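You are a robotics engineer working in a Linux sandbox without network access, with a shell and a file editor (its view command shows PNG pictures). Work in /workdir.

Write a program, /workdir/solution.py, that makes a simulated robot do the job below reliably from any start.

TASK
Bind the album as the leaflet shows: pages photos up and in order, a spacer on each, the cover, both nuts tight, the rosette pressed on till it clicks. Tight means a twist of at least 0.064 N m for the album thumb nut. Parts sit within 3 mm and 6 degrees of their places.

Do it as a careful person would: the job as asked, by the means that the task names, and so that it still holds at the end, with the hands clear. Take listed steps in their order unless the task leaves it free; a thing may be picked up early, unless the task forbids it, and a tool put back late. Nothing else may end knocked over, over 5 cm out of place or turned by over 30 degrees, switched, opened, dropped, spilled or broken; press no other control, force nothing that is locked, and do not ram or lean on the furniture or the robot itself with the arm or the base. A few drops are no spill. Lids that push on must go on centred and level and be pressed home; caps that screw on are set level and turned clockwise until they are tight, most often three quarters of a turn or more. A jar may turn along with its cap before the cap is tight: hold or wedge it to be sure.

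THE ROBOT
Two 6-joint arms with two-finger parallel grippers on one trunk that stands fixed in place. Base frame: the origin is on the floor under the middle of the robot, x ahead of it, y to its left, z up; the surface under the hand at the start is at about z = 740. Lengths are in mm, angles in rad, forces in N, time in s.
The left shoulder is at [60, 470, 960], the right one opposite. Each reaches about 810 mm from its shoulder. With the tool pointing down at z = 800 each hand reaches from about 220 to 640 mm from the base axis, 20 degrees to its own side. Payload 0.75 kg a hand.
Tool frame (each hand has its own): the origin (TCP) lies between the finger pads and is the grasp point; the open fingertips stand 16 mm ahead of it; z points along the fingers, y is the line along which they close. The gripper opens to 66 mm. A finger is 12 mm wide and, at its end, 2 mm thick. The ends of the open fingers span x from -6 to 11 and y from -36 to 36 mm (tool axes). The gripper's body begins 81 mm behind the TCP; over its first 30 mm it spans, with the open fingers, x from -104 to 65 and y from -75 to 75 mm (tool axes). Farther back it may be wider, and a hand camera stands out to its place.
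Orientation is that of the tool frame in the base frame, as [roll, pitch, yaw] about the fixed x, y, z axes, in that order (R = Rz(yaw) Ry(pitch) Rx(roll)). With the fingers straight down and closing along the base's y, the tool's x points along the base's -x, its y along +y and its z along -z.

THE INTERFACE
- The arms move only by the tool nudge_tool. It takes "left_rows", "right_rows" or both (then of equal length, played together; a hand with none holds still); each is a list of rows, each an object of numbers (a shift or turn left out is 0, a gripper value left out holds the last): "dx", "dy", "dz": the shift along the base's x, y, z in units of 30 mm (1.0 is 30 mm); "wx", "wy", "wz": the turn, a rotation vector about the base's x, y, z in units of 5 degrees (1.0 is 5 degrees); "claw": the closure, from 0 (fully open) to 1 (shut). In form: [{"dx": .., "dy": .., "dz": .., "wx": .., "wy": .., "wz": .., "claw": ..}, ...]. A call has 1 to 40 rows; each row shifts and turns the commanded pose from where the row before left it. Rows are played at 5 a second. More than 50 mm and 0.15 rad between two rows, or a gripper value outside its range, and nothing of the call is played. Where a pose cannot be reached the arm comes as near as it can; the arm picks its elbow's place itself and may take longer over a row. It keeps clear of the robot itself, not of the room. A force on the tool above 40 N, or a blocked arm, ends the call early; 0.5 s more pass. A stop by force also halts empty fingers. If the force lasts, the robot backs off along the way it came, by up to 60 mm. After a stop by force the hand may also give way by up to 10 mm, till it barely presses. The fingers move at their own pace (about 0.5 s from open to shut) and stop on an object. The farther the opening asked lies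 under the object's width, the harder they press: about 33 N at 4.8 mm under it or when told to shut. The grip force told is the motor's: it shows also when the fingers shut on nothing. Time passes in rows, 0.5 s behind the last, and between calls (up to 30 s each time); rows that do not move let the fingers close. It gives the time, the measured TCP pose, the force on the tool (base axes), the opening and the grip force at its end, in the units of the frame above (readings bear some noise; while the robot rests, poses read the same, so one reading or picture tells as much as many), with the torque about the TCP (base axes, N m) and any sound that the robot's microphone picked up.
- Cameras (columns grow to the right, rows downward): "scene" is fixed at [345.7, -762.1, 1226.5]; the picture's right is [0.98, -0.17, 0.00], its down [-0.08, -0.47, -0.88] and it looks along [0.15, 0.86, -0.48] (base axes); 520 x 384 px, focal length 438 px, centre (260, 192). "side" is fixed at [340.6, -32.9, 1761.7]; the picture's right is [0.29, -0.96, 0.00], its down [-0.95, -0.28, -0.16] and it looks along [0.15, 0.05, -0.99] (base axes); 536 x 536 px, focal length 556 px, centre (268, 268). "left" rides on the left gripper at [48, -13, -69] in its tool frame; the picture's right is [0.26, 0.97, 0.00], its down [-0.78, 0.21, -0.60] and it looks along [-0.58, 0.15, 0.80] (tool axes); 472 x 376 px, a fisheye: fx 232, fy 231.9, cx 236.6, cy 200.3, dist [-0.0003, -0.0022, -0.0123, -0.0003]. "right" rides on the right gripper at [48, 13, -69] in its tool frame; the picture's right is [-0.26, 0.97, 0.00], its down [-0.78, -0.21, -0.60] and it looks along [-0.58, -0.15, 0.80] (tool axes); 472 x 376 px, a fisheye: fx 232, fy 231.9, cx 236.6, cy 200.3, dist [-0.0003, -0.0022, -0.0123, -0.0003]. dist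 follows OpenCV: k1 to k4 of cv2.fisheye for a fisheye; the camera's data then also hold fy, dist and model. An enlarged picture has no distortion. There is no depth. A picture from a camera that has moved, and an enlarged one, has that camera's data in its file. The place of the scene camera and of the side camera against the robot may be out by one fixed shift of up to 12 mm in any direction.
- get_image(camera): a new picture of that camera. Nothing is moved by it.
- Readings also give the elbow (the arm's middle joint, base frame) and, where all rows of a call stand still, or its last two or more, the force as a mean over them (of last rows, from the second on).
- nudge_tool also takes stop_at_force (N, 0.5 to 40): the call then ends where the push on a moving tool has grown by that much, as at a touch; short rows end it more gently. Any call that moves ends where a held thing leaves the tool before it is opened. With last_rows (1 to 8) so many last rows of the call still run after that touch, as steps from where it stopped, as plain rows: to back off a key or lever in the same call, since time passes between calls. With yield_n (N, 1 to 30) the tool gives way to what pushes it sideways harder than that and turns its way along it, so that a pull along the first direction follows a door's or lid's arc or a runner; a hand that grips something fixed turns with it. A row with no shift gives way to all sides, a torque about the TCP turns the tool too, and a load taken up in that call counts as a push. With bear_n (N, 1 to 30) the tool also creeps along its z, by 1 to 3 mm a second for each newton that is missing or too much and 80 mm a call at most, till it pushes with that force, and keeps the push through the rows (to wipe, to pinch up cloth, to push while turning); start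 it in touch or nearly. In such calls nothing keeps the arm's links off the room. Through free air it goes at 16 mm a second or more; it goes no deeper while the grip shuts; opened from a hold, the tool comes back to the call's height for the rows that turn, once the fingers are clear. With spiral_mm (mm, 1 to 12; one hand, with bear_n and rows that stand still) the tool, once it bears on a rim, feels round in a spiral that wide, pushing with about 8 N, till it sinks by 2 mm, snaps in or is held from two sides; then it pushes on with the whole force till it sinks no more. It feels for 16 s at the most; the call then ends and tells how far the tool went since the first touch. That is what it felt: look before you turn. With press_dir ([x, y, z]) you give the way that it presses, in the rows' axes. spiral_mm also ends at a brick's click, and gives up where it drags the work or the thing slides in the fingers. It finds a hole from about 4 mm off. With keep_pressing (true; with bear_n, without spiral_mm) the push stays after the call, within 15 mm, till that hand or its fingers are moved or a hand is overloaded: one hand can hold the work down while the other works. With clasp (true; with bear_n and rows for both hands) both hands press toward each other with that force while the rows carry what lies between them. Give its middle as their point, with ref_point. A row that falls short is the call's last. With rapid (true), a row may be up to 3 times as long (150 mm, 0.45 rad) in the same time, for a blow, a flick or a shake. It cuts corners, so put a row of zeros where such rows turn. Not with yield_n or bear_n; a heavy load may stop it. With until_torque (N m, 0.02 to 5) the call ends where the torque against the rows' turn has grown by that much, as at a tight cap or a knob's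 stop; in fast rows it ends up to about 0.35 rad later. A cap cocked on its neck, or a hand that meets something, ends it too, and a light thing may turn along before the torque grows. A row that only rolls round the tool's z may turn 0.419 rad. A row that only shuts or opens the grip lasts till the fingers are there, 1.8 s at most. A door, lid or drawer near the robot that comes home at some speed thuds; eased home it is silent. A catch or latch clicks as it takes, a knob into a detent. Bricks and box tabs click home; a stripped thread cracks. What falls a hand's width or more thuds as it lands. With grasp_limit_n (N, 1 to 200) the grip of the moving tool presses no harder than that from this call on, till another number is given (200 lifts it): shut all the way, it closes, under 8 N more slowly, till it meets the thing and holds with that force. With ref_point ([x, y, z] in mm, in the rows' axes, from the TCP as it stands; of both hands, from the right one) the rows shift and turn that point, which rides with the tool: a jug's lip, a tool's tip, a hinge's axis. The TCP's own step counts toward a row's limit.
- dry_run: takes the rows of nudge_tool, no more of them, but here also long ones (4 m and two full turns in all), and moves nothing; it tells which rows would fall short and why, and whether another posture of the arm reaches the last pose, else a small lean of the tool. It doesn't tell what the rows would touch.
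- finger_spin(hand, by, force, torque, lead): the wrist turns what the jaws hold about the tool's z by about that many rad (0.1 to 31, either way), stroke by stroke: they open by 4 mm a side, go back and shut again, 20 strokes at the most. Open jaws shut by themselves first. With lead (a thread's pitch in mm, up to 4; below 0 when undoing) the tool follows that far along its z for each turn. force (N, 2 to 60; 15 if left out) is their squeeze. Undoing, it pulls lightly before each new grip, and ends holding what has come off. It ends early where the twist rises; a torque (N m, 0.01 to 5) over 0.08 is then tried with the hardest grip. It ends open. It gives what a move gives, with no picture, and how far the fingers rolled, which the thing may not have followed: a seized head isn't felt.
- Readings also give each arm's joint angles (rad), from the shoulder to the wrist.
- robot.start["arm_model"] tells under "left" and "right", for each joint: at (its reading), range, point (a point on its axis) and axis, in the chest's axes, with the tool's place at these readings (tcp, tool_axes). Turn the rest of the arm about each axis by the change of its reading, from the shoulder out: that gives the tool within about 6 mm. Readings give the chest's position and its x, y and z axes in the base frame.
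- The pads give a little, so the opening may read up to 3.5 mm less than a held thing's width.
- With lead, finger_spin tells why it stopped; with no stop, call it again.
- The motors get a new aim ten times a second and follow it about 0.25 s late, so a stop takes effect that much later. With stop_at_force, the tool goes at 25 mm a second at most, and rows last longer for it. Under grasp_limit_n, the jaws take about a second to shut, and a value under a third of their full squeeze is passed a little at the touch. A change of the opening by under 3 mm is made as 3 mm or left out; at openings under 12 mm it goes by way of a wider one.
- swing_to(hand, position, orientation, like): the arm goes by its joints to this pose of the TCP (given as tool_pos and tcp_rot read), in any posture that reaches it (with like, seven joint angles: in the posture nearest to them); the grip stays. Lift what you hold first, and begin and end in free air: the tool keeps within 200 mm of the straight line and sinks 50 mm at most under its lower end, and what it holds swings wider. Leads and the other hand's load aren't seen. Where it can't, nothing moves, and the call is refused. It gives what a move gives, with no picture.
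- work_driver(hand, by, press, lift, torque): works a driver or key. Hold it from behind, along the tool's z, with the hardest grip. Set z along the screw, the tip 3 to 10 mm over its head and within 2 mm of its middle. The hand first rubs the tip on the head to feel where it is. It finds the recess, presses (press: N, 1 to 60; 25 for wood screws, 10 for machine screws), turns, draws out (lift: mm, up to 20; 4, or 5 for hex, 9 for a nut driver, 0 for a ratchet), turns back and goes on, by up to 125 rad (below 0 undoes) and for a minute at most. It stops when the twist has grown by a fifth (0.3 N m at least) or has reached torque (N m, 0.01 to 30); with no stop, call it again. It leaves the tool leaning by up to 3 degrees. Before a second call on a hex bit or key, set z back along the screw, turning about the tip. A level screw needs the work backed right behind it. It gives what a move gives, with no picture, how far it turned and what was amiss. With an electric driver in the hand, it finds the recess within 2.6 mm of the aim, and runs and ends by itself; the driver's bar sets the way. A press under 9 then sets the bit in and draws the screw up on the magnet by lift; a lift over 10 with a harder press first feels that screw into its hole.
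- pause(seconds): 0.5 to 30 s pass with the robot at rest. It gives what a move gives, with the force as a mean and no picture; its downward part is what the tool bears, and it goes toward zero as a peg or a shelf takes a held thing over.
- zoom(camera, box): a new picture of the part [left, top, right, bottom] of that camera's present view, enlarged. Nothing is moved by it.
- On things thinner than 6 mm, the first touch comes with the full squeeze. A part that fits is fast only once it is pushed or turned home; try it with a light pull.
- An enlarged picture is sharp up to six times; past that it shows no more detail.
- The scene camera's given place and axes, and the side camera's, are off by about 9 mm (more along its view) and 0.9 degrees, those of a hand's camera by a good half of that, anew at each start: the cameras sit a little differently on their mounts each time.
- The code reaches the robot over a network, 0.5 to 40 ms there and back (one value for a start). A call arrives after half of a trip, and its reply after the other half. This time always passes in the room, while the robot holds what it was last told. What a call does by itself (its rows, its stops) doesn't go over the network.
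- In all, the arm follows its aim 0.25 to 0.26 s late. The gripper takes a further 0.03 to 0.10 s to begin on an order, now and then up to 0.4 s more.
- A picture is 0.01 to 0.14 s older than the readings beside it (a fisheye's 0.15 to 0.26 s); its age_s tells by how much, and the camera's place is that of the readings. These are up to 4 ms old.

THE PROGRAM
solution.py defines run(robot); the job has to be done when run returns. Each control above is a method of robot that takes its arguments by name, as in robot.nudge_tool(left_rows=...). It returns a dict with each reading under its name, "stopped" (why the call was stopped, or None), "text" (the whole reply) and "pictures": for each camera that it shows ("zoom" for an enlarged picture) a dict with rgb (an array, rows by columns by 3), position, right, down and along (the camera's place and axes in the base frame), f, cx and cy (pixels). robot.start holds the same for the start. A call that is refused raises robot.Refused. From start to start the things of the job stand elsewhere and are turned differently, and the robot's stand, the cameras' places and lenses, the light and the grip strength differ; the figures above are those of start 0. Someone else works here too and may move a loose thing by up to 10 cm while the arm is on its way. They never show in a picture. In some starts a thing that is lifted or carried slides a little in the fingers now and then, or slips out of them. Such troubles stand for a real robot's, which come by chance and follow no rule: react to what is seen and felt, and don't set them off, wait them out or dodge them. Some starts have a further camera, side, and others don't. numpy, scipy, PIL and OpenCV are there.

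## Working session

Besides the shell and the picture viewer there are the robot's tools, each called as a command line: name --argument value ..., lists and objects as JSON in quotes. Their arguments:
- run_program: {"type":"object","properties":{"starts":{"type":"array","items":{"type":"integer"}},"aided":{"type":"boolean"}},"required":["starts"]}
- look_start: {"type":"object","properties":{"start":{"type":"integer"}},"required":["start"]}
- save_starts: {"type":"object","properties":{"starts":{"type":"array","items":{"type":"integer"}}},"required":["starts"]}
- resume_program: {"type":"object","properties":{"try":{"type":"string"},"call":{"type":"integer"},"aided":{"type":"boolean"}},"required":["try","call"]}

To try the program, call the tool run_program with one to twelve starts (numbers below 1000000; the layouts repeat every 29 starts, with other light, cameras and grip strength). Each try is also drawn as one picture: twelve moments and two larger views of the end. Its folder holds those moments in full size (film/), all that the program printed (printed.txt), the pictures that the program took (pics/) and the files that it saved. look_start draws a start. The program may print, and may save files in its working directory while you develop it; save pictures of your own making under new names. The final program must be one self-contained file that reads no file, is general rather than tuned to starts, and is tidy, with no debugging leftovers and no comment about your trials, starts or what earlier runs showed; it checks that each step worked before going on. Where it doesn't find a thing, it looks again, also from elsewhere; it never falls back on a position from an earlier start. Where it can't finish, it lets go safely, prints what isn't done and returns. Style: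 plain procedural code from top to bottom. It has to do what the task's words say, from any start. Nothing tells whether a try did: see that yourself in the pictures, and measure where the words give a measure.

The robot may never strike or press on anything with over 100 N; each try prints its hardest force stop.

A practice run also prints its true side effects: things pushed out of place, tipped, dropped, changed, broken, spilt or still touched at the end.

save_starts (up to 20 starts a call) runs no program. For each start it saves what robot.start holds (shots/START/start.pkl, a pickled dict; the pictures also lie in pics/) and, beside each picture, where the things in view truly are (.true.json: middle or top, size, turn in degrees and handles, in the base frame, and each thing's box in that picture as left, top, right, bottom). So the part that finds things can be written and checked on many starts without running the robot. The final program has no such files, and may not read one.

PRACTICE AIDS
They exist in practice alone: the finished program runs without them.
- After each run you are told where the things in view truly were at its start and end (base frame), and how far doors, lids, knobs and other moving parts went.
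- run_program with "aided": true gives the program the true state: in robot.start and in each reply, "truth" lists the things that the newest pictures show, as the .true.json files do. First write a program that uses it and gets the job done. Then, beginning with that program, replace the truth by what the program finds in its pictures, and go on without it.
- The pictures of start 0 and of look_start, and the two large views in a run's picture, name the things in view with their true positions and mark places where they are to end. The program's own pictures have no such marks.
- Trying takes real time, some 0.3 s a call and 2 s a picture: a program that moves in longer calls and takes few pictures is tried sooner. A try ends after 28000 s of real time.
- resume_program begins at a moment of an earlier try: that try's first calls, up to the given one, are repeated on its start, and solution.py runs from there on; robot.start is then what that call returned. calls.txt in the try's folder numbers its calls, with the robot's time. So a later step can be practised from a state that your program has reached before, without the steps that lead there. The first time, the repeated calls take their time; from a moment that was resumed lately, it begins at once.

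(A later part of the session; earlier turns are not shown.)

```bash
cd /workdir && sed -n 1,400p d_work.py
```

```text
# ------------------------------------------------------------ looking round

def park(arm):
    if not arm.parked:
        travel(arm, base_pose(arm) @ leaning([320, arm.side * 290, BOARD_HEIGHT + 110], 0, 5), 100, opening=66)
        arm.parked = True


def call_up(arm):
    """Gives one arm the whole board."""
    for other in world.arms.values():
        if other is not arm:
            park(other)
    arm.parked = False


def look_from(arm, poses, height=SAFE):
    """A view with open fingers from the first of some poses that the arm takes with ease."""
    call_up(arm)
    travel(arm, min(poses, key=lambda pose: max(strain(arm, pose), 3)), height, opening=66)
    return look(arm)


def look_after_work(arm):
    """A look after work that may have shifted the board; the other arm and the things on the table are told."""
    doubt, before = np.diag(np.r_[2, 2, 0, 0, 0, 0.003, np.zeros(9)] ** 2), base_pose(arm)
    arm.spread = arm.spread + doubt
    view = look(arm)
    drift = base_pose(arm) @ inv(before)
    for other in world.arms.values():
        if other is not arm:
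            other.calib = np.r_[gap(np.eye(4), drift @ base_pose(other)), other.calib[6:]]
            other.spread = other.spread + doubt / 8
    for thing in world.things:
        if thing.pose is not None and thing.pose[2, 3] == TABLE:
            thing.pose = flat(*apply(drift, thing.pose[:3, 3])[:2], TABLE, heading(thing.pose))
    return view


def settled(view, kind, pose):
    """A fitted pose, moved along the line of sight onto what the thing lies on, and level unless clearly not."""
    place, ray = pose[:3, 3], apply(pose, kind.thick * UP) - inv(view.board)[:3, 3]
    if kind.round:
        on_album = floor_under(place + ray * (world.stack - place[2]) / ray[2], 15 if place[2] > 20 else -1) > 0
        for _ in range(2):
            askew = -1 < (abs(place[:2]) - BOARD_HALF).max() < kind.half[0] + 1
            floor = world.stack if on_album else ASKEW if askew else ground_under(place)
            place = place + ray * (floor - place[2]) / ray[2]
        return flat(*place[:2], floor, heading(pose))
    if pose[2, 2] > np.cos(0.07):
        return flat(*place[:2], place[2] if place[2] > floor_under(place) + 2 else floor_under(place), heading(pose))
    corner = lowest_corner(kind, pose)
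    lift = min(ground_under(corner) - corner[2], floor_under(corner) - corner[2], key=abs)
    return frame(pose[:3, :3], place + ray * lift / ray[2]) if -3 < lift < 8 else pose


def planes_for(view, kind, anywhere):
    """Where a thing may lie: (plane, reach, count of finds). Anywhere includes on others and against the posts."""
    below = inv(view.board)[:2, 3]
    if not anywhere:
        return [(flat(*below, 0 if kind.round or kind.holes_y is None else 5), 330, 8)]
    planes, slopes = [(flat(*below, height), 330, 8) for height in (5, 18, 32)], np.arange(0.1, 0.7, 0.15)
    if world.album is not None and not kind.round:
        for y, z, rolls in ((POST_Y, POST_TOP, np.arange(-1.1, 1.1, 0.08)), (-28, world.stack, slopes),
                            (28, world.stack, -slopes)):
            planes += [(world.album @ frame(rot([roll, 0, 0]), [0, y, z]), 60, 1) for roll in rolls]
    return planes


def is_known(view, kind, pose, anywhere):
    """Whether a find is only a thing, or part of a thing, whose place is known."""
    eye = inv(view.board)[:3, 3]
    ray = apply(pose, kind.thick * UP) - eye
    for thing in world.things:
        if thing.pose is not None:
            aside = np.linalg.norm(np.cross(apply(thing.pose, thing.kind.thick * UP) - eye, ray)) / np.linalg.norm(ray)
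            alike = thing.kind.round if kind.round else thing.kind is kind and not thing.bound
            inside = (abs(apply(inv(thing.pose), pose[:3, 3])[:2]) < thing.kind.half + 3).all()
            if alike and aside < 9 or inside and not anywhere:
                return True
    return False


def misses_at(thing, pose):
    """How often a thing could not be taken at a place."""
    return sum(np.linalg.norm(place[:2] - pose[:2, 3]) < 8 for place in thing.misses)


def take_stock(view, anywhere=False):
    """Looks for all things whose place is not known."""
    for name, kind in KINDS.items():
        missing = [thing for thing in world.things if thing.name == name and thing.pose is None]
        guesses = [pose for plane, reach, count in (planes_for(view, kind, anywhere) if missing else ())
                   for score, pose in search(view, kind, plane, reach)[:count]
                   if score > (0.33 if anywhere else 0.4) and (abs(pose[:2, 3]) < BOARD_HALF + (150, 110)).all()]
        for pose, quality in refine(view, kind, guesses, *((5, 0.07) if anywhere else (3, 0.03))):
            if not missing or is_known(view, kind, pose, anywhere):
                continue
            lying = settled(view, kind, pose)
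            if kind.round and misses_at(missing[0], lying) > 3:
                continue
            if (quality > (0.93 if kind.round else 0.86) and is_sound(view, kind, pose, quality)
                    or anywhere and name == 'nut' and find_fallen_nut(view, lying[:3, 3]) is not None):
                missing.pop(0).pose = lying
                print('  found', name, anywhere, round(quality, 2), pose[:3, 3].round(1), lying[:3, 3].round(1), np.degrees([heading(pose), np.arccos(min(pose[2, 2], 1))]).round(), truth_of(name))


def survey():
    """Looks from one place after another till every thing has been seen."""
    for dx, dy, height, anywhere in ((0, 0, 160, False), (-35, 40, 150, False), (0, 0, 130, True)):
        for x, y, lean in ((380, 260, 40), (540, 240, 33), (380, -50, 40), (380, -290, 40), (540, -280, 33),
                           (280, -120, 25), (300, -340, 20), (300, 120, 25), (500, -60, 33)):
            if all(thing.pose is not None for thing in world.things):
                return
            arm = world.arms['left' if y > 0 else 'right']
            poses = [base_pose(arm) @ leaning([x + dx, y + dy, BOARD_HEIGHT + height], yaw, lean - less)
                     for yaw in (0, -0.3, -0.6) for less in (0, 10, 20)]
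            take_stock(look_from(arm, poses, height), anywhere)
    if any(thing.pose is None for thing in world.things):
        raise Trouble('not found: ' + ', '.join(thing.name for thing in world.things if thing.pose is None))


def look_for(arm, thing):
    """Looks from above for a thing that has fallen or been moved near where the hand is."""
    print('  LOOK FOR', thing.name, tip_pose(arm)[:3, 3].round())
    thing.kind, thing.pose, arm.held = KINDS[thing.name], None, None
    grip(arm, arm.opening + 14)
    place, yaw = tip_pose(arm)[:2, 3], heading(tip_pose(arm))
    for height in (90, 140):
        if thing.pose is None:
            view = look_from(arm, [leaning(np.r_[place, height], yaw + turn, lean)
                                   for lean in (33, 42) for turn in (0, 0.4, -0.4)], height)
            take_stock(view)
            take_stock(view, anywhere=True)


def sight(view, thing):
    """Finds a thing in a close view. False if it is no longer about where it was."""
    kind, planes = KINDS[thing.name], [raised(thing.pose, lift) for lift in (0, 5, -5)]
    if thing.pose[2, 2] < np.cos(0.05):
        planes += [thing.pose @ frame(rot([roll, 0, 0]), 0) for roll in (0.1, -0.1)]
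    guesses = [thing.pose] + [pose for plane in planes for _, pose in search(view, kind, plane, 20, False)[:2]]
    fits = refine(view, kind, guesses, 3, 0.04)
    fallen = find_fallen_nut(view, thing.pose[:3, 3]) if thing.name == 'nut' and fits[0][1] < 0.9 else None
    if fallen is not None:
        thing.kind, thing.pose = FALLEN_NUT, fallen
        return True
    for pose, quality in fits:
        print('  sight', thing.name, round(quality, 2), (gap(thing.pose, pose) * K).round(1))
        if is_sound(view, kind, pose, quality):
            thing.kind, thing.pose = kind, settled(view, kind, pose)
            return True
    return False


def has_moved(before, pose):
    return np.linalg.norm(gap(before, pose) * (1, 1, 0.5, 40, 40, 40)) > 7


# ------------------------------------------------------ taking and leaving

def holding(arm, kind):
    return abs(arm.opening - 2 * kind.half[1] + 1) < 4


def pick(arm, thing, hold):
    """Takes a thing, if it still lies about as it was last seen. After a miss it looks from elsewhere and digs deeper."""
    kind, before, misses = thing.kind, thing.pose, misses_at(thing, thing.pose)
    over = grasp_pose(kind, before, hold, 24 + 10 * (misses % 3))
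    over = raised(over, max(shortfall(apply(over, hand_points(66)), obstacles(thing), 6) + 5, 0))
    if not sight(look_from(arm, [over]), thing):
        thing.misses.append(before[:3, 3])
        look_for(arm, thing)
        return False
    if thing.kind is not kind or has_moved(before, thing.pose):
        return False
    goal = grasp_pose(kind, thing.pose, hold)
    grip(arm, opening_for(kind))
    glide(arm, grasp_pose(kind, thing.pose, hold, 8))
    for _ in range(3):
        glide(arm, raised(goal, -min(misses, 1)), 3, free=False)
        miss = gap(tip_pose(arm), goal)
        if miss[2] > -1.3 and np.linalg.norm(miss[:2]) < 2.5:
            break
    if miss[2] > -4 and np.linalg.norm(miss[:2]) < 4.5:
        grip(arm, 0, kind.squeeze)
    print('  pick', thing.name, (miss * K).round(1), (gap(tip_pose(arm), goal) * K).round(1), arm.opening)
    thing.misses.append(thing.pose[:3, 3])
    if not holding(arm, kind):
        grip(arm, opening_for(kind))
        return False
    x, _, z = apply(inv(thing.pose @ flat(0, 0, 0, hold.turn)), tip_pose(arm)[:3, 3])
    arm.held = arm.taken = inv(flat(0, 0, 0, hold.turn) @ leaning([x, 0, z], 0, hold.lean))
    arm.hold, world.in_hand = hold, thing
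    return True


def measure_hold(arm, thing):
    """Looks how the thing sits in the fingers, where it may have pivoted or slid. False if it is not held properly."""
    kind = thing.kind
    if not holding(arm, kind):
        return False
    view = world.view = look(arm)
    if kind.round:
        pose, quality = refine(view, kind, [view.tip @ arm.held], 0.3, 0.015)[0]
    else:
        guesses = [view.tip @ frame(rot([0, pivot, 0]), 0) @ arm.held @ flat(0, 0, -slide)
                   for pivot in np.linspace(-0.24, 0.24, 7) for slide in (0, 3, 6)]
        pose, quality = refine(view, kind, guesses, 1, (0.015, 0.03))[0]
    print('  hold', round(quality, 2), (gap(np.eye(4), inv(view.tip @ arm.held) @ pose) * K).round(1), arm.opening)
    if quality < (0.35 if kind.round else 0.74):
        return False
    arm.held = inv(view.tip) @ pose
    return True


def lowest_finger(tip):
    return apply(tip, [[-4.9, 0, 0], [4.9, 0, 0]])[:, 2].min()


def let_go(arm, thing, pose, floor):
    """Lowers the held thing till it is just above a pose, or the fingers just above a floor, and opens them."""
    goal = pose @ inv(arm.held)
    goal = raised(goal, max(floor - lowest_finger(goal), 0) + 1)
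    if goal[2, 3] < tip_pose(arm)[2, 3] - 1:
        glide(arm, goal, free=False)
    print('  release', (gap(pose, tip_pose(arm) @ arm.held) * K).round(1))
    grip(arm, min(2 * thing.kind.half[1] + 8, 66))
    arm.held, thing.pose = None, pose


def put_down(arm, thing, spot):
    """Leaves the held thing at a spot; if it has slipped out, looks where it lies."""
    arm.held = arm.taken
    if holding(arm, thing.kind):
        travel(arm, raised(spot @ inv(arm.held), 14))
    if holding(arm, thing.kind):
        let_go(arm, thing, spot, floor_under(spot[:3, 3]))
        thing.misses = thing.misses[:-1]
    else:
        look_for(arm, thing)


def put_back(arm, thing):
    """Leaves the held thing where it came from or, if that was a poor place, at a free spot."""
    spot = thing.pose
    if spot[2, 2] < 1 or floor_under(spot[:3, 3], 35) > 0:
        turns = [flat(0, 0, 0, yaw) for yaw in np.arange(0, 2 * np.pi, np.pi / 6 if thing.kind.round else np.pi)]
        spot = easiest_spot(arm, thing, arm.hold, turns)[1]
    put_down(arm, thing, spot)


def holes_at_posts(kind, pose):
    """For both holes of a flat part: the height, and the distance from the nearest post."""
    holes = apply(inv(world.album) @ pose, [[side * POST_X, kind.holes_y, 0] for side in (1, -1)])
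    return np.array([holes[:, 2], np.hypot(abs(holes[:, 0]) - POST_X, holes[:, 1] - POST_Y)])


def lay_flat(thing):
    """Takes a part that leans steeply by its faces, and lets it keel over on a free spot. False if there is no way."""
    cost, arm, grasp, spot = plan_pinch(thing)
    print('  PINCH', round(cost, 1), arm.name, spot[:3, 3].round())
    if cost > 30:
        return False
    before = thing.pose @ grasp @ flat(0, 0, -32)
    call_up(arm)
    travel(arm, before, 80, opening=24)
    look(arm)
    glide(arm, thing.pose @ grasp, 4, free=False)
    grip(arm, 0, 15)
    print('  pinched', arm.opening, (gap(thing.pose @ grasp, tip_pose(arm)) * K).round(1), truth_of(thing.name))
    arm.held, world.in_hand = inv(tip_pose(arm)) @ thing.pose, thing
    travel(arm, spot @ inv(arm.held))
    grip(arm, 30)
    arm.held = None
    glide(arm, tip_pose(arm) @ flat(0, 0, -45), 6, free=False)
    look_for(arm, thing)
    return True


def shove(thing):
    """Shoves a thing by an edge to where it is easier to take. False if there is no way, as when it hangs on a post."""
    if thing.kind.holes_y is not None and (holes_at_posts(thing.kind, thing.pose).T < (POST_TOP - 2, 3.5)).all(1).any():
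        return False
    cost, *stroke = plan_shove(thing)
    if cost > 45:
        print('  NO SHOVE', cost)
        return False
    (arm, opening, start, end), before = stroke, thing.pose
    print('  SHOVE', round(cost, 1), arm.name, opening, start[:3, 3].round(1), end[:3, 3].round(1), np.degrees(heading(start)).round())
    if sight(look_from(arm, [raised(start, max(SAFE - start[2, 3], 0))]), thing) and has_moved(before, thing.pose):
        return True
    thing.misses.append(thing.pose[:3, 3])
    grip(arm, opening, 10)
    glide(arm, raised(start, 6), 8)
    glide(arm, start, 3, free=False)
    print('  at start', (gap(start, tip_pose(arm)) * K).round(1))
    glide(arm, end, 4, free=False)
    print('  at end', (gap(end, tip_pose(arm)) * K).round(1))
    glide(arm, shifted(tip_pose(arm), np.r_[gap(end, start)[:3] * 0.2 + 4 * UP, 0, 0, 0]), 4, free=False)
    travel(arm, raised(tip_pose(arm), SAFE), opening=66)
    look_after_work(arm)
    look_for(arm, thing)
    return True


def fetch(thing, cost_at_goal):
    """Gets a thing into the hand that is to fit it, and returns that arm.

    Where need be, the thing is first laid flat, shoved free, set on its foot or handed over."""
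    tipped = [flat(0, 0, 10, yaw) @ frame(rot([0, 0.7, 0]), 0) @ flat(0, 0, -9) for yaw in np.arange(12) * np.pi / 6]
    for _ in range(16):
        survey()
        kind, misses = thing.kind, misses_at(thing, thing.pose)
        if kind.half[1] > 20 and abs(thing.pose[2, 1]) > 0.6 and lay_flat(thing):
            continue
        fallen, askew = kind is FALLEN_NUT, kind.round and thing.pose[2, 3] == ASKEW
        cost, arm, hold, thing.pose, spot = plan(
            thing, (lambda arm, hold: easiest_spot(arm, thing, hold, tipped)[0]) if fallen else cost_at_goal, askew)
        trouble = hindrance(arm, kind, thing.pose, hold, obstacles(thing)) if cost < np.inf else cost
        if (trouble > 25 or trouble + 3 * misses > 5 and misses % 2 == 0) and shove(thing):
            continue
        if cost == np.inf:
            raise Trouble('the %s is out of reach' % thing.name)
        if not pick(arm, thing, hold):
            continue
        if spot is None and not fallen:
            return arm
        put_down(arm, thing, easiest_spot(arm, thing, hold, tipped)[1] if spot is None else spot)
        if spot is None and thing.kind is FALLEN_NUT:
            look_for(arm, thing)
    raise Trouble('the %s could not be picked up' % thing.name)


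def lower_onto(arm, thing, goal, depth):
    """Rehearses the way down to just over a pose of the held thing, then goes depth mm past that pose.

    Returns where the thing has got to, or None if it is not held properly."""
    bias = 0
    for height in (13, 6) if thing.kind.round else (6,):
        bias = come_down(arm, raised(goal, height) @ inv(arm.held), bias)
        print('  above', (gap(goal, tip_pose(arm) @ arm.held) * K).round(1))
    if measure_hold(arm, thing):
        come_down(arm, raised(goal, 6) @ inv(arm.held), bias, 6 + depth, sway=not thing.kind.round)
        if measure_hold(arm, thing):
            print('  in', (gap(goal, tip_pose(arm) @ arm.held) * K).round(1))
            return tip_pose(arm) @ arm.held
    return None


# ---------------------------------------------------------------- the stack

def layer_pose(kind, height):
    """Where a flat part belongs when its underside is at this height."""
    return world.album @ flat(0, POST_Y - kind.holes_y, height)


def post_place(side):
    return apply(world.album, [side * POST_X, POST_Y, POST_TOP])


def at_posts(kind, pose):
    """Of a flat part's two holes: the greater height, and the greater distance from the nearest post."""
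    return holes_at_posts(kind, pose).max(1)


def thread(arm, thing, turn):
    """Brings the held part's holes over the posts and lowers it onto their tips. True once it is on both."""
    kind = thing.kind
    travel(arm, layer_pose(kind, POST_TOP + 16) @ turn @ inv(arm.held))
    for dx, dy in ((0, 0), (0, 0), (0, 0), (0, 0.9), (0, -0.9)):
        goal = flat(dx, dy, 0) @ layer_pose(kind, POST_TOP) @ turn
        if not measure_hold(arm, thing) or strain(arm, goal @ inv(arm.held)) > 20:
            return False
        reached = lower_onto(arm, thing, goal, 5)
        if reached is None:
            return False
        height, miss = at_posts(kind, reached)
        if height < POST_TOP - 1.8 and miss < 5:
            return True
        glide(arm, raised(tip_pose(arm), 16))
    return False


def work_down(arm, thing, turn):
    """Works a threaded part past the ledges under the posts' threads, and leaves it on the stack."""
    kind, level = thing.kind, LEDGE + 2.5
    for _ in range(3):
        wriggle(arm, layer_pose(kind, max(LEDGE - 4.5, world.stack - 1)) @ turn @ inv(arm.held))
        if not measure_hold(arm, thing):
            break
        print('  down', np.round(at_posts(kind, tip_pose(arm) @ arm.held), 1), (gap(layer_pose(kind, 0) @ turn, tip_pose(arm) @ arm.held) * K).round(1))
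        if at_posts(kind, tip_pose(arm) @ arm.held)[0] < LEDGE - 0.9:
            level = max(world.stack, 7)
            break
        glide(arm, layer_pose(kind, level) @ turn @ inv(arm.held), 3, free=False)
    let_go(arm, thing, layer_pose(kind, level) @ turn, level)
    thing.pose = None
```

```bash
cd /workdir && sed -n 400,760p d_work.py
```

```text
    thing.pose = None


def rub_down(thing):
    """Wriggles shut fingertips down between the posts, to free a part that has caught."""
    top = world.stack + thing.kind.thick
    poses = [leaning(apply(world.album, [5, POST_Y, top]), yaw, lean)
             for lean in (25, 31, 36) for yaw in np.radians(np.arange(-60, 61, 10))]
    _, arm, pose = cheapest((strain(arm, pose) + arm.parked + abs(heading(pose)), arm, pose)
                            for arm in world.arms.values() for pose in poses)
    pose = raised(pose, top - lowest_finger(pose))
    call_up(arm)
    travel(arm, raised(pose, POST_TOP + 14 - top), opening=0)
    glide(arm, raised(pose, POST_TOP - world.stack))
    wriggle(arm, raised(pose, -2), 0.6)
    print('  RUB', (gap(pose, tip_pose(arm)) * K).round(1))
    glide(arm, raised(pose, POST_TOP + 14 - top), 10)
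    thing.pose = None


def follow_album(view):
    """Takes the album's place from the tips of its posts, where both show."""
    (far, first), (near, second) = (find_brass(view, post_place(side)) for side in (1, -1))
    print('  posts', round(first, 2), round(second, 2), apply(inv(world.album), [far, near])[:, :2].round(1).tolist())
    if min(first, second) > 0.65 and np.linalg.norm(far - near - post_place(1) + post_place(-1)) < 2.2:
        seen = flat(*(far + near)[:2] / 2, 0, np.arctan2(*(far - near)[1::-1])) @ flat(0, -POST_Y, 0)
        step = gap(world.album, seen)
        world.album = shifted(world.album, step if np.linalg.norm(step[:2]) > 1.5 else step / 2)


def find_layer(view, kind):
    """The pose of a flat part on the posts, be it on the stack or caught on a ledge or tip; None if it is not there."""
    guesses = [layer_pose(kind, world.stack)]
    for high in (LEDGE, POST_TOP):
        guesses += [layer_pose(kind, high - drop / 2) @ frame(rot([0, side * drop / 2 / POST_X, 0]), 0)
                    for drop in np.arange(0, 0.85 * (high - world.stack), 6) for side in (1, -1)]
    fits = refine(view, kind, guesses, 1, (0.01, 0.02), slide=1)
    for pose, quality in fits:
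        if at_posts(kind, pose)[1] < 2.5 and is_sound(view, kind, pose, quality):
            print('  seated', round(quality, 2), np.round(at_posts(kind, pose) - np.r_[world.stack, 0], 1), (gap(guesses[0], pose) * K).round(1))
            return pose
    print('  NOT SEEN', [(round(q, 2), np.round(at_posts(kind, p), 1)) for p, q in fits[:2]])
    return None


def inspect_album(thing):
    """Looks down on the album, for its place and for a flat part that may be on it."""
    arm = world.arms['left']
    for place in ([-30, 3, 64], [-45, -8, 74], [-18, 12, 84]):
        view = look_from(arm, [world.album @ leaning(place, yaw, 33) for yaw in (-0.2, -0.4, 0)])
        follow_album(view)
        pose = find_layer(view, thing.kind)
        thing.pose = thing.pose if pose is None else pose
        if thing.pose is not None:
            return
    look_for(arm, thing)


def stack_up(thing):
    """Threads one flat part onto the posts and sees to it that it lies flat on the stack."""
    kind, rubs = thing.kind, 0
    for _ in range(12):
        survey()
        height, miss = at_posts(kind, thing.pose)
        if miss < 3.5 and height < world.stack + 2.8:
            thing.bound, thing.pose = True, layer_pose(kind, world.stack)
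            world.stack += kind.thick
            return
        if miss < 3.5 and rubs < 3 and abs(thing.pose[2, 1]) < 0.45:
            rubs += 1
            rub_down(thing)
        else:
            seat, rubs = layer_pose(kind, world.stack + 4), 0
            arm = fetch(thing, lambda arm, hold: best_turn(arm, kind, seat, hold)[0])
            turn = inv(seat) @ best_turn(arm, kind, seat, arm.hold)[1]
            if thread(arm, thing, turn):
                work_down(arm, thing, turn)
            else:
                put_back(arm, thing)
        inspect_album(thing)
    raise Trouble('the %s could not be threaded' % thing.name)


# ----------------------------------------------------------------- the nuts

def circling(arm, post, turn, sink, step, slant=0):
    """Motor aims that carry the hand clockwise round a post, step rad a row, bearing down by sink mm.

    The circle's middle wanders by slant on the way."""
    tip = tip_pose(arm)
    tip = raised(tip @ flat(0, apply(inv(tip), post)[1], 0), -sink)
    path = [joints_for(arm, flat(*post + slant * share, -max(turn, 0.05) * share) @ flat(*-post) @ tip)
            for share in np.linspace(0, 1, 12)]
    return aims_for(arm, spaced(arm, [arm.q] + path[1:], 30, step))[0]


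def twist_in(arm, reply):
    """The twist against a clockwise turn, from the torque on the wrist's last joint."""
    axis = forward(arm, arm.q)[:3, 2]
    return np.array(reply[arm.name + '_torque']) @ axis / axis[2]


def start_nut(arm, thing, job):
    """Sets the held nut on its post and gives it its first turn. False if it did not get there."""
    travel(arm, flat(*job.post, job.yaws[0]) @ flat(-28, 0, 18) @ inv(arm.held))
    if not measure_hold(arm, thing):
        return False
    post, score = find_brass(world.view, job.post)
    print('  post', round(score, 2), (post - job.post).round(1), len(job.yaws))
    job.post = post if score > 0.65 else job.post
    glide(arm, flat(*job.post, job.yaws[0]) @ flat(0, 0, 24) @ inv(arm.held), 10)
    for _ in range(5):
        reached = lower_onto(arm, thing, flat(*job.post, job.yaws[0]), 4)
        if reached is None:
            return False
        miss = reached[:3, 3] - job.post
        if np.linalg.norm(miss[:2]) < (3 if miss[2] < -0.5 else 1.8):
            aims = circling(arm, job.post, job.yaws[0] - job.yaws[-1], 3, 0.06)
            r = play(arm, aims, [None] * len(aims))
            print('  started', (tip_pose(arm) @ arm.held)[:3, 3] - job.post, nut_truth(r))
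            arm.held = None
            return True
        glide(arm, raised(tip_pose(arm), 20))
    return False


def find_nut_on(arm, post):
    """Opens the fingers and looks at the nut between them. Returns the middle of its foot, or None."""
    grip(arm, 32)
    swing(arm, arm.q - hang(arm, arm.q)[0])
    guesses = [flat(*post[:2], world.stack + 2) @ flat(x, y, 0) for x, y in ((0, 0), (3, 0), (-3, 0), (0, 3), (0, -3))]
    pose, quality = refine(look_after_work(arm), KINDS['nut'], guesses, 30, 0.003)[0]
    print('  nut', round(quality, 2), (pose[:2, 3] - post[:2]).round(1), pose[2, 3].round(1), base_pose(arm)[:2, 3].round(1), nut_truth(REC[-1][2]))
    return pose[:3, 3] if quality > 0.7 and abs(pose[2, 3] - LEDGE - 4) < 8 else None


def stroke(arm, job):
    """Goes back round the nut with open fingers, grips it hard and turns it on. False if it was not gripped.

    What the hand misses at both ends of a stroke is made up for in the next."""
    back = [yaw for yaw in job.yaws[:0:-1] if yaw > heading(tip_pose(arm))] + [job.yaws[0]]
    path = [joints_for(arm, round_grasp(job.post, yaw, job.lean)) for yaw in back]
    aims = [arm.aim] + [aim + job.bias for aim in aims_for(arm, spaced(arm, [arm.q] + path, 30, 0.14))[0]]
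    play(arm, aims + aims[-1:] * 2, [28] * (len(aims) + 1) + [10], grasp_limit_n=200)
    print('   shut', (gap(round_grasp(job.post, job.yaws[0], job.lean), tip_pose(arm)) * K).round(1)[:3], arm.opening, end='')
    if not arm.sure or not holding(arm, KINDS['nut']):
        return False
    job.bias = np.clip(job.bias + 0.5 * (path[-1] - arm.q), -0.02, 0.02)
    start, middle = heading(tip_pose(arm)), apply(inv(tip_pose(arm)), job.post) * (1, 0, 1)
    engaged = job.heights[-1][1] < max(job.heights[0][1] - PITCH, world.stack + 2)
    aims = circling(arm, job.post, start - job.yaws[-1], *((0.5, 0.11) if engaged else (3, 0.06)), job.slant)
    reply = play(arm, [aim + job.bias for aim in aims], [None] * len(aims))
    job.slant = np.clip(job.slant + 0.5 * (job.post - apply(tip_pose(arm), middle)) * (1, 1, 0), -4, 4)
    job.turns += max(start - heading(tip_pose(arm)), 0) / (2 * np.pi)
    job.twists.append((job.turns, twist_in(arm, reply)))
    print('  turn', np.degrees(start - heading(tip_pose(arm))).round(), (apply(tip_pose(arm), middle) - job.post).round(1), round(job.twists[-1][1], 2), reply['clock'], nut_truth(reply))
    return True


def is_tight(job):
    """Whether a nut is down on the cover, has stopped sinking, and has met the twist asked for.

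    The fingers slip round a tight nut, at a twist well above that one."""
    if job.turns < 4:
        return False
    (at, height), (when, twist) = np.transpose(job.heights), np.transpose(job.twists)
    late = at > job.turns - 2.2
    sinking = -stats.theilslopes(height[late], at[late])[0] if late.sum() > 3 else PITCH
    rise = twist[when > job.turns - 1].mean() - np.median(twist[when < 3.5])
    print('  tight?', round(job.turns, 2), round(sinking, 2), round(np.median(height[-3:]), 1), round(rise, 3), (job.bias * 1000).round(), job.slant)
    return sinking < PITCH / 3 and np.median(height[-3:]) < world.stack + 2 and (rise > TIGHT or job.turns > 9)


def run_down(arm, job):
    """Turns a nut that sits on its post, stroke by stroke, till it is tight. False if it is no longer seen there."""
    turned, failures = False, 0
    while job.turns < 13 and len(job.twists) < 240 and failures < 10:
        if not turned or not arm.sure or job.turns > job.heights[-1][0] + (0.7 if job.turns < 4 else 0.35):
            foot = find_nut_on(arm, job.post)
            if foot is None:
                return False
            job.post = np.r_[foot[:2], POST_TOP]
            job.heights.append((job.turns, foot[2]))
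            if is_tight(job):
                return True
        turned = stroke(arm, job)
        failures += not turned
    raise Trouble('a nut does not get tight')


def screw_on(thing, side):
    """Screws a nut down tight on the far or the near post."""
    def cost_at_goal(arm, hold):
        count = len(stroke_yaws(arm, post_place(side), hold.lean))
        return 200 / count if count > 6 else np.inf

    job = None
    for _ in range(10):
        survey()
        if job is not None and np.linalg.norm(thing.pose[:2, 3] - job.post[:2]) < 9:
            call_up(arm)
            travel(arm, raised(round_grasp(job.post, job.yaws[-1], job.lean), 8), opening=40)
        else:
            arm = fetch(thing, cost_at_goal)
            job = SimpleNamespace(post=post_place(side), yaws=stroke_yaws(arm, post_place(side), arm.hold.lean),
                                  lean=arm.hold.lean, turns=0, heights=[], twists=[], bias=0, slant=0)
            if not start_nut(arm, thing, job):
                put_back(arm, thing)
                continue
        if run_down(arm, job):
            thing.bound, thing.pose = True, flat(*job.post[:2], world.stack)
            return
        look_for(arm, thing)
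    raise Trouble('a nut could not be screwed on')


# -------------------------------------------------------------- the rosette

def set_on_stud(arm, thing, seat):
    """Leaves the held rosette on the stud. Returns its pose there, or None if it is not on it."""
    travel(arm, seat @ flat(-32, 0, 22) @ inv(arm.held))
    if not measure_hold(arm, thing):
        return None
    stud, score = find_brass(world.view, seat[:3, 3] + 5 * UP)
    print('  stud', round(score, 2), (stud - seat[:3, 3]).round(1))
    if score > 0.65:
        seat = flat(*stud[:2], seat[2, 3], heading(seat))
    glide(arm, raised(seat, 22) @ inv(arm.held), 10)
    for _ in range(4):
        reached = lower_onto(arm, thing, raised(seat, 6), 6)
        if reached is None:
            return None
        if world.snapped or reached[2, 3] < seat[2, 3] + 3 and np.linalg.norm(gap(seat, reached)[:2]) < 2.5:
            grip(arm, 40)
            arm.held = None
            glide(arm, raised(tip_pose(arm), 24), 4, free=False)
            return seat
        glide(arm, raised(tip_pose(arm), 16))
    return None


def press(arm, seat, lean):
    """Puts two fingertips on the rosette, beside its pearl, and bears down harder and harder till it snaps."""
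    tip = seat @ leaning([5, 0, 10 + 4.9 * np.sin(np.radians(lean))], 0, lean)
    grip(arm, 13)
    if arm.opening > 20:
        return grip(arm, 40)
    bias = come_down(arm, raised(tip, 7))
    come_down(arm, raised(tip, 7), bias, 8)
    rest, height = arm.aim, tip_pose(arm)[2, 3]
    print('  touch', (gap(tip, tip_pose(arm)) * K).round(1))
    levers = np.array([height - tip_pose(arm, arm.q + 1e-3 * e)[2, 3] for e in np.eye(6)])
    for force in (8, 13, 18, 22, 26, 29, 32, 35):
        if world.snapped:
            break
        reply = play(arm, [rest + levers * force / STIFFNESS] * 3, [None] * 3)
        print('  press', force, reply[arm.name + '_force'], (gap(tip, tip_pose(arm)) * K).round(1), nut_truth(reply))
        if reply['stopped'] or reply[arm.name + '_force'][2] > 29:
            break
    play(arm, [rest] * 2, [None] * 2)
    glide(arm, raised(tip, 22), 8, free=False)


def press_on(thing):
    """Sets the rosette on the cover's stud and presses it home."""
    kind, seat, presses = thing.kind, None, 0
    for _ in range(10):
        survey()
        miss = np.inf if seat is None else np.linalg.norm(gap(seat, thing.pose)[:2])
        if world.snapped and miss < 7:
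            thing.bound = True
            return
        if miss < 3 and presses < 3:
            call_up(arm)
            travel(arm, grasp_pose(kind, seat, arm.hold, 24), 50)
        else:
            stud, presses = world.album @ flat(0, STUD_Y, world.stack), 0
            arm = fetch(thing, lambda arm, hold: best_turn(arm, kind, stud, hold)[0])
            seat, world.snapped = best_turn(arm, kind, stud, arm.hold)[1], False
            placed = set_on_stud(arm, thing, seat)
            if placed is None:
                put_back(arm, thing)
                continue
            seat = thing.pose = placed
        if not world.snapped:
            presses += 1
            press(arm, seat, arm.hold.lean)
        if not sight(look_from(arm, [grasp_pose(kind, seat, arm.hold, 24)], 50), thing):
            look_for(arm, thing)
    raise Trouble('the rosette could not be pressed on')


# ------------------------------------------------------------------ the job

def prepare():
    """Calibrates both arms, finds all parts and takes a close look at the back cover."""
    set_up(world.arms['right'])
    park(world.arms['right'])
    set_up(world.arms['left'])
    survey()
    spacers = [thing for thing in world.things if thing.name == 'spacer']
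    for thing, pose in zip(spacers, sorted((thing.pose for thing in spacers), key=lambda pose: abs(pose[1, 3]))):
        thing.pose = pose
    back, arm = world.things[0], world.arms['left']
    for thing in world.things[1:12]:
        x, y = (52, 24) if thing.name == 'spacer' else (30, 20)
        world.fixtures += [(thing.pose @ flat(side * x, 0, 0), (2, y), 7) for side in (1, -1)]
    for _ in range(4):
        survey()
        back.pose = flat(*back.pose[:2, 3], 0, np.arctan(np.tan(heading(back.pose))))
        if sight(look_from(arm, [back.pose @ leaning([-10, 10, 60], -0.4, 36)]), back):
            world.album = back.pose = flat(*back.pose[:2, 3], 0, heading(back.pose))
            world.fixtures += [(world.album @ flat(a * x, b * y, 0), half, 8) for a in (1, -1) for b in (1, -1)
                               for x, y, half in ((56, 34, (14.5, 4.5)), (66, 26, (4.5, 12.5)))]
            back.bound = True
            return
        look_for(arm, back)
    raise Trouble('the back cover could not be made out')


def assemble():
    *layers, far_nut, near_nut, rosette = world.things[1:]
    for thing in layers:
        stack_up(thing)
    screw_on(far_nut, 1)
    screw_on(near_nut, -1)
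    press_on(rosette)


def withdraw():
    """Puts back what a hand still holds, and takes both hands away."""
    for arm in world.arms.values():
        if arm.held is not None:
            put_back(arm, world.in_hand)
        if arm.seen_at is not None:
            grip(arm, max(arm.opening, 40))
            park(arm)


def run(robot):
    world.robot = robot
    world.arms = {name: make_arm(robot.start, name) for name in ('right', 'left')}
    names = ['back cover'] + [name for colour in PAGE_ORDER for name in (colour + ' page', 'spacer')]
    world.things = [SimpleNamespace(name=name, kind=KINDS[name], pose=None, bound=False, misses=[])
                    for name in names + ['front cover', 'nut', 'nut', 'rosette']]
    note(robot.start)
    try:
        prepare()
        assemble()
    except (Trouble, robot.Refused) as trouble:
        print('Stopped:', trouble)
    withdraw()
    left = [thing.name for thing in world.things[1:] if not thing.bound]
    print('Not done: ' + ', '.join(left) if left else 'The album is bound.')
```

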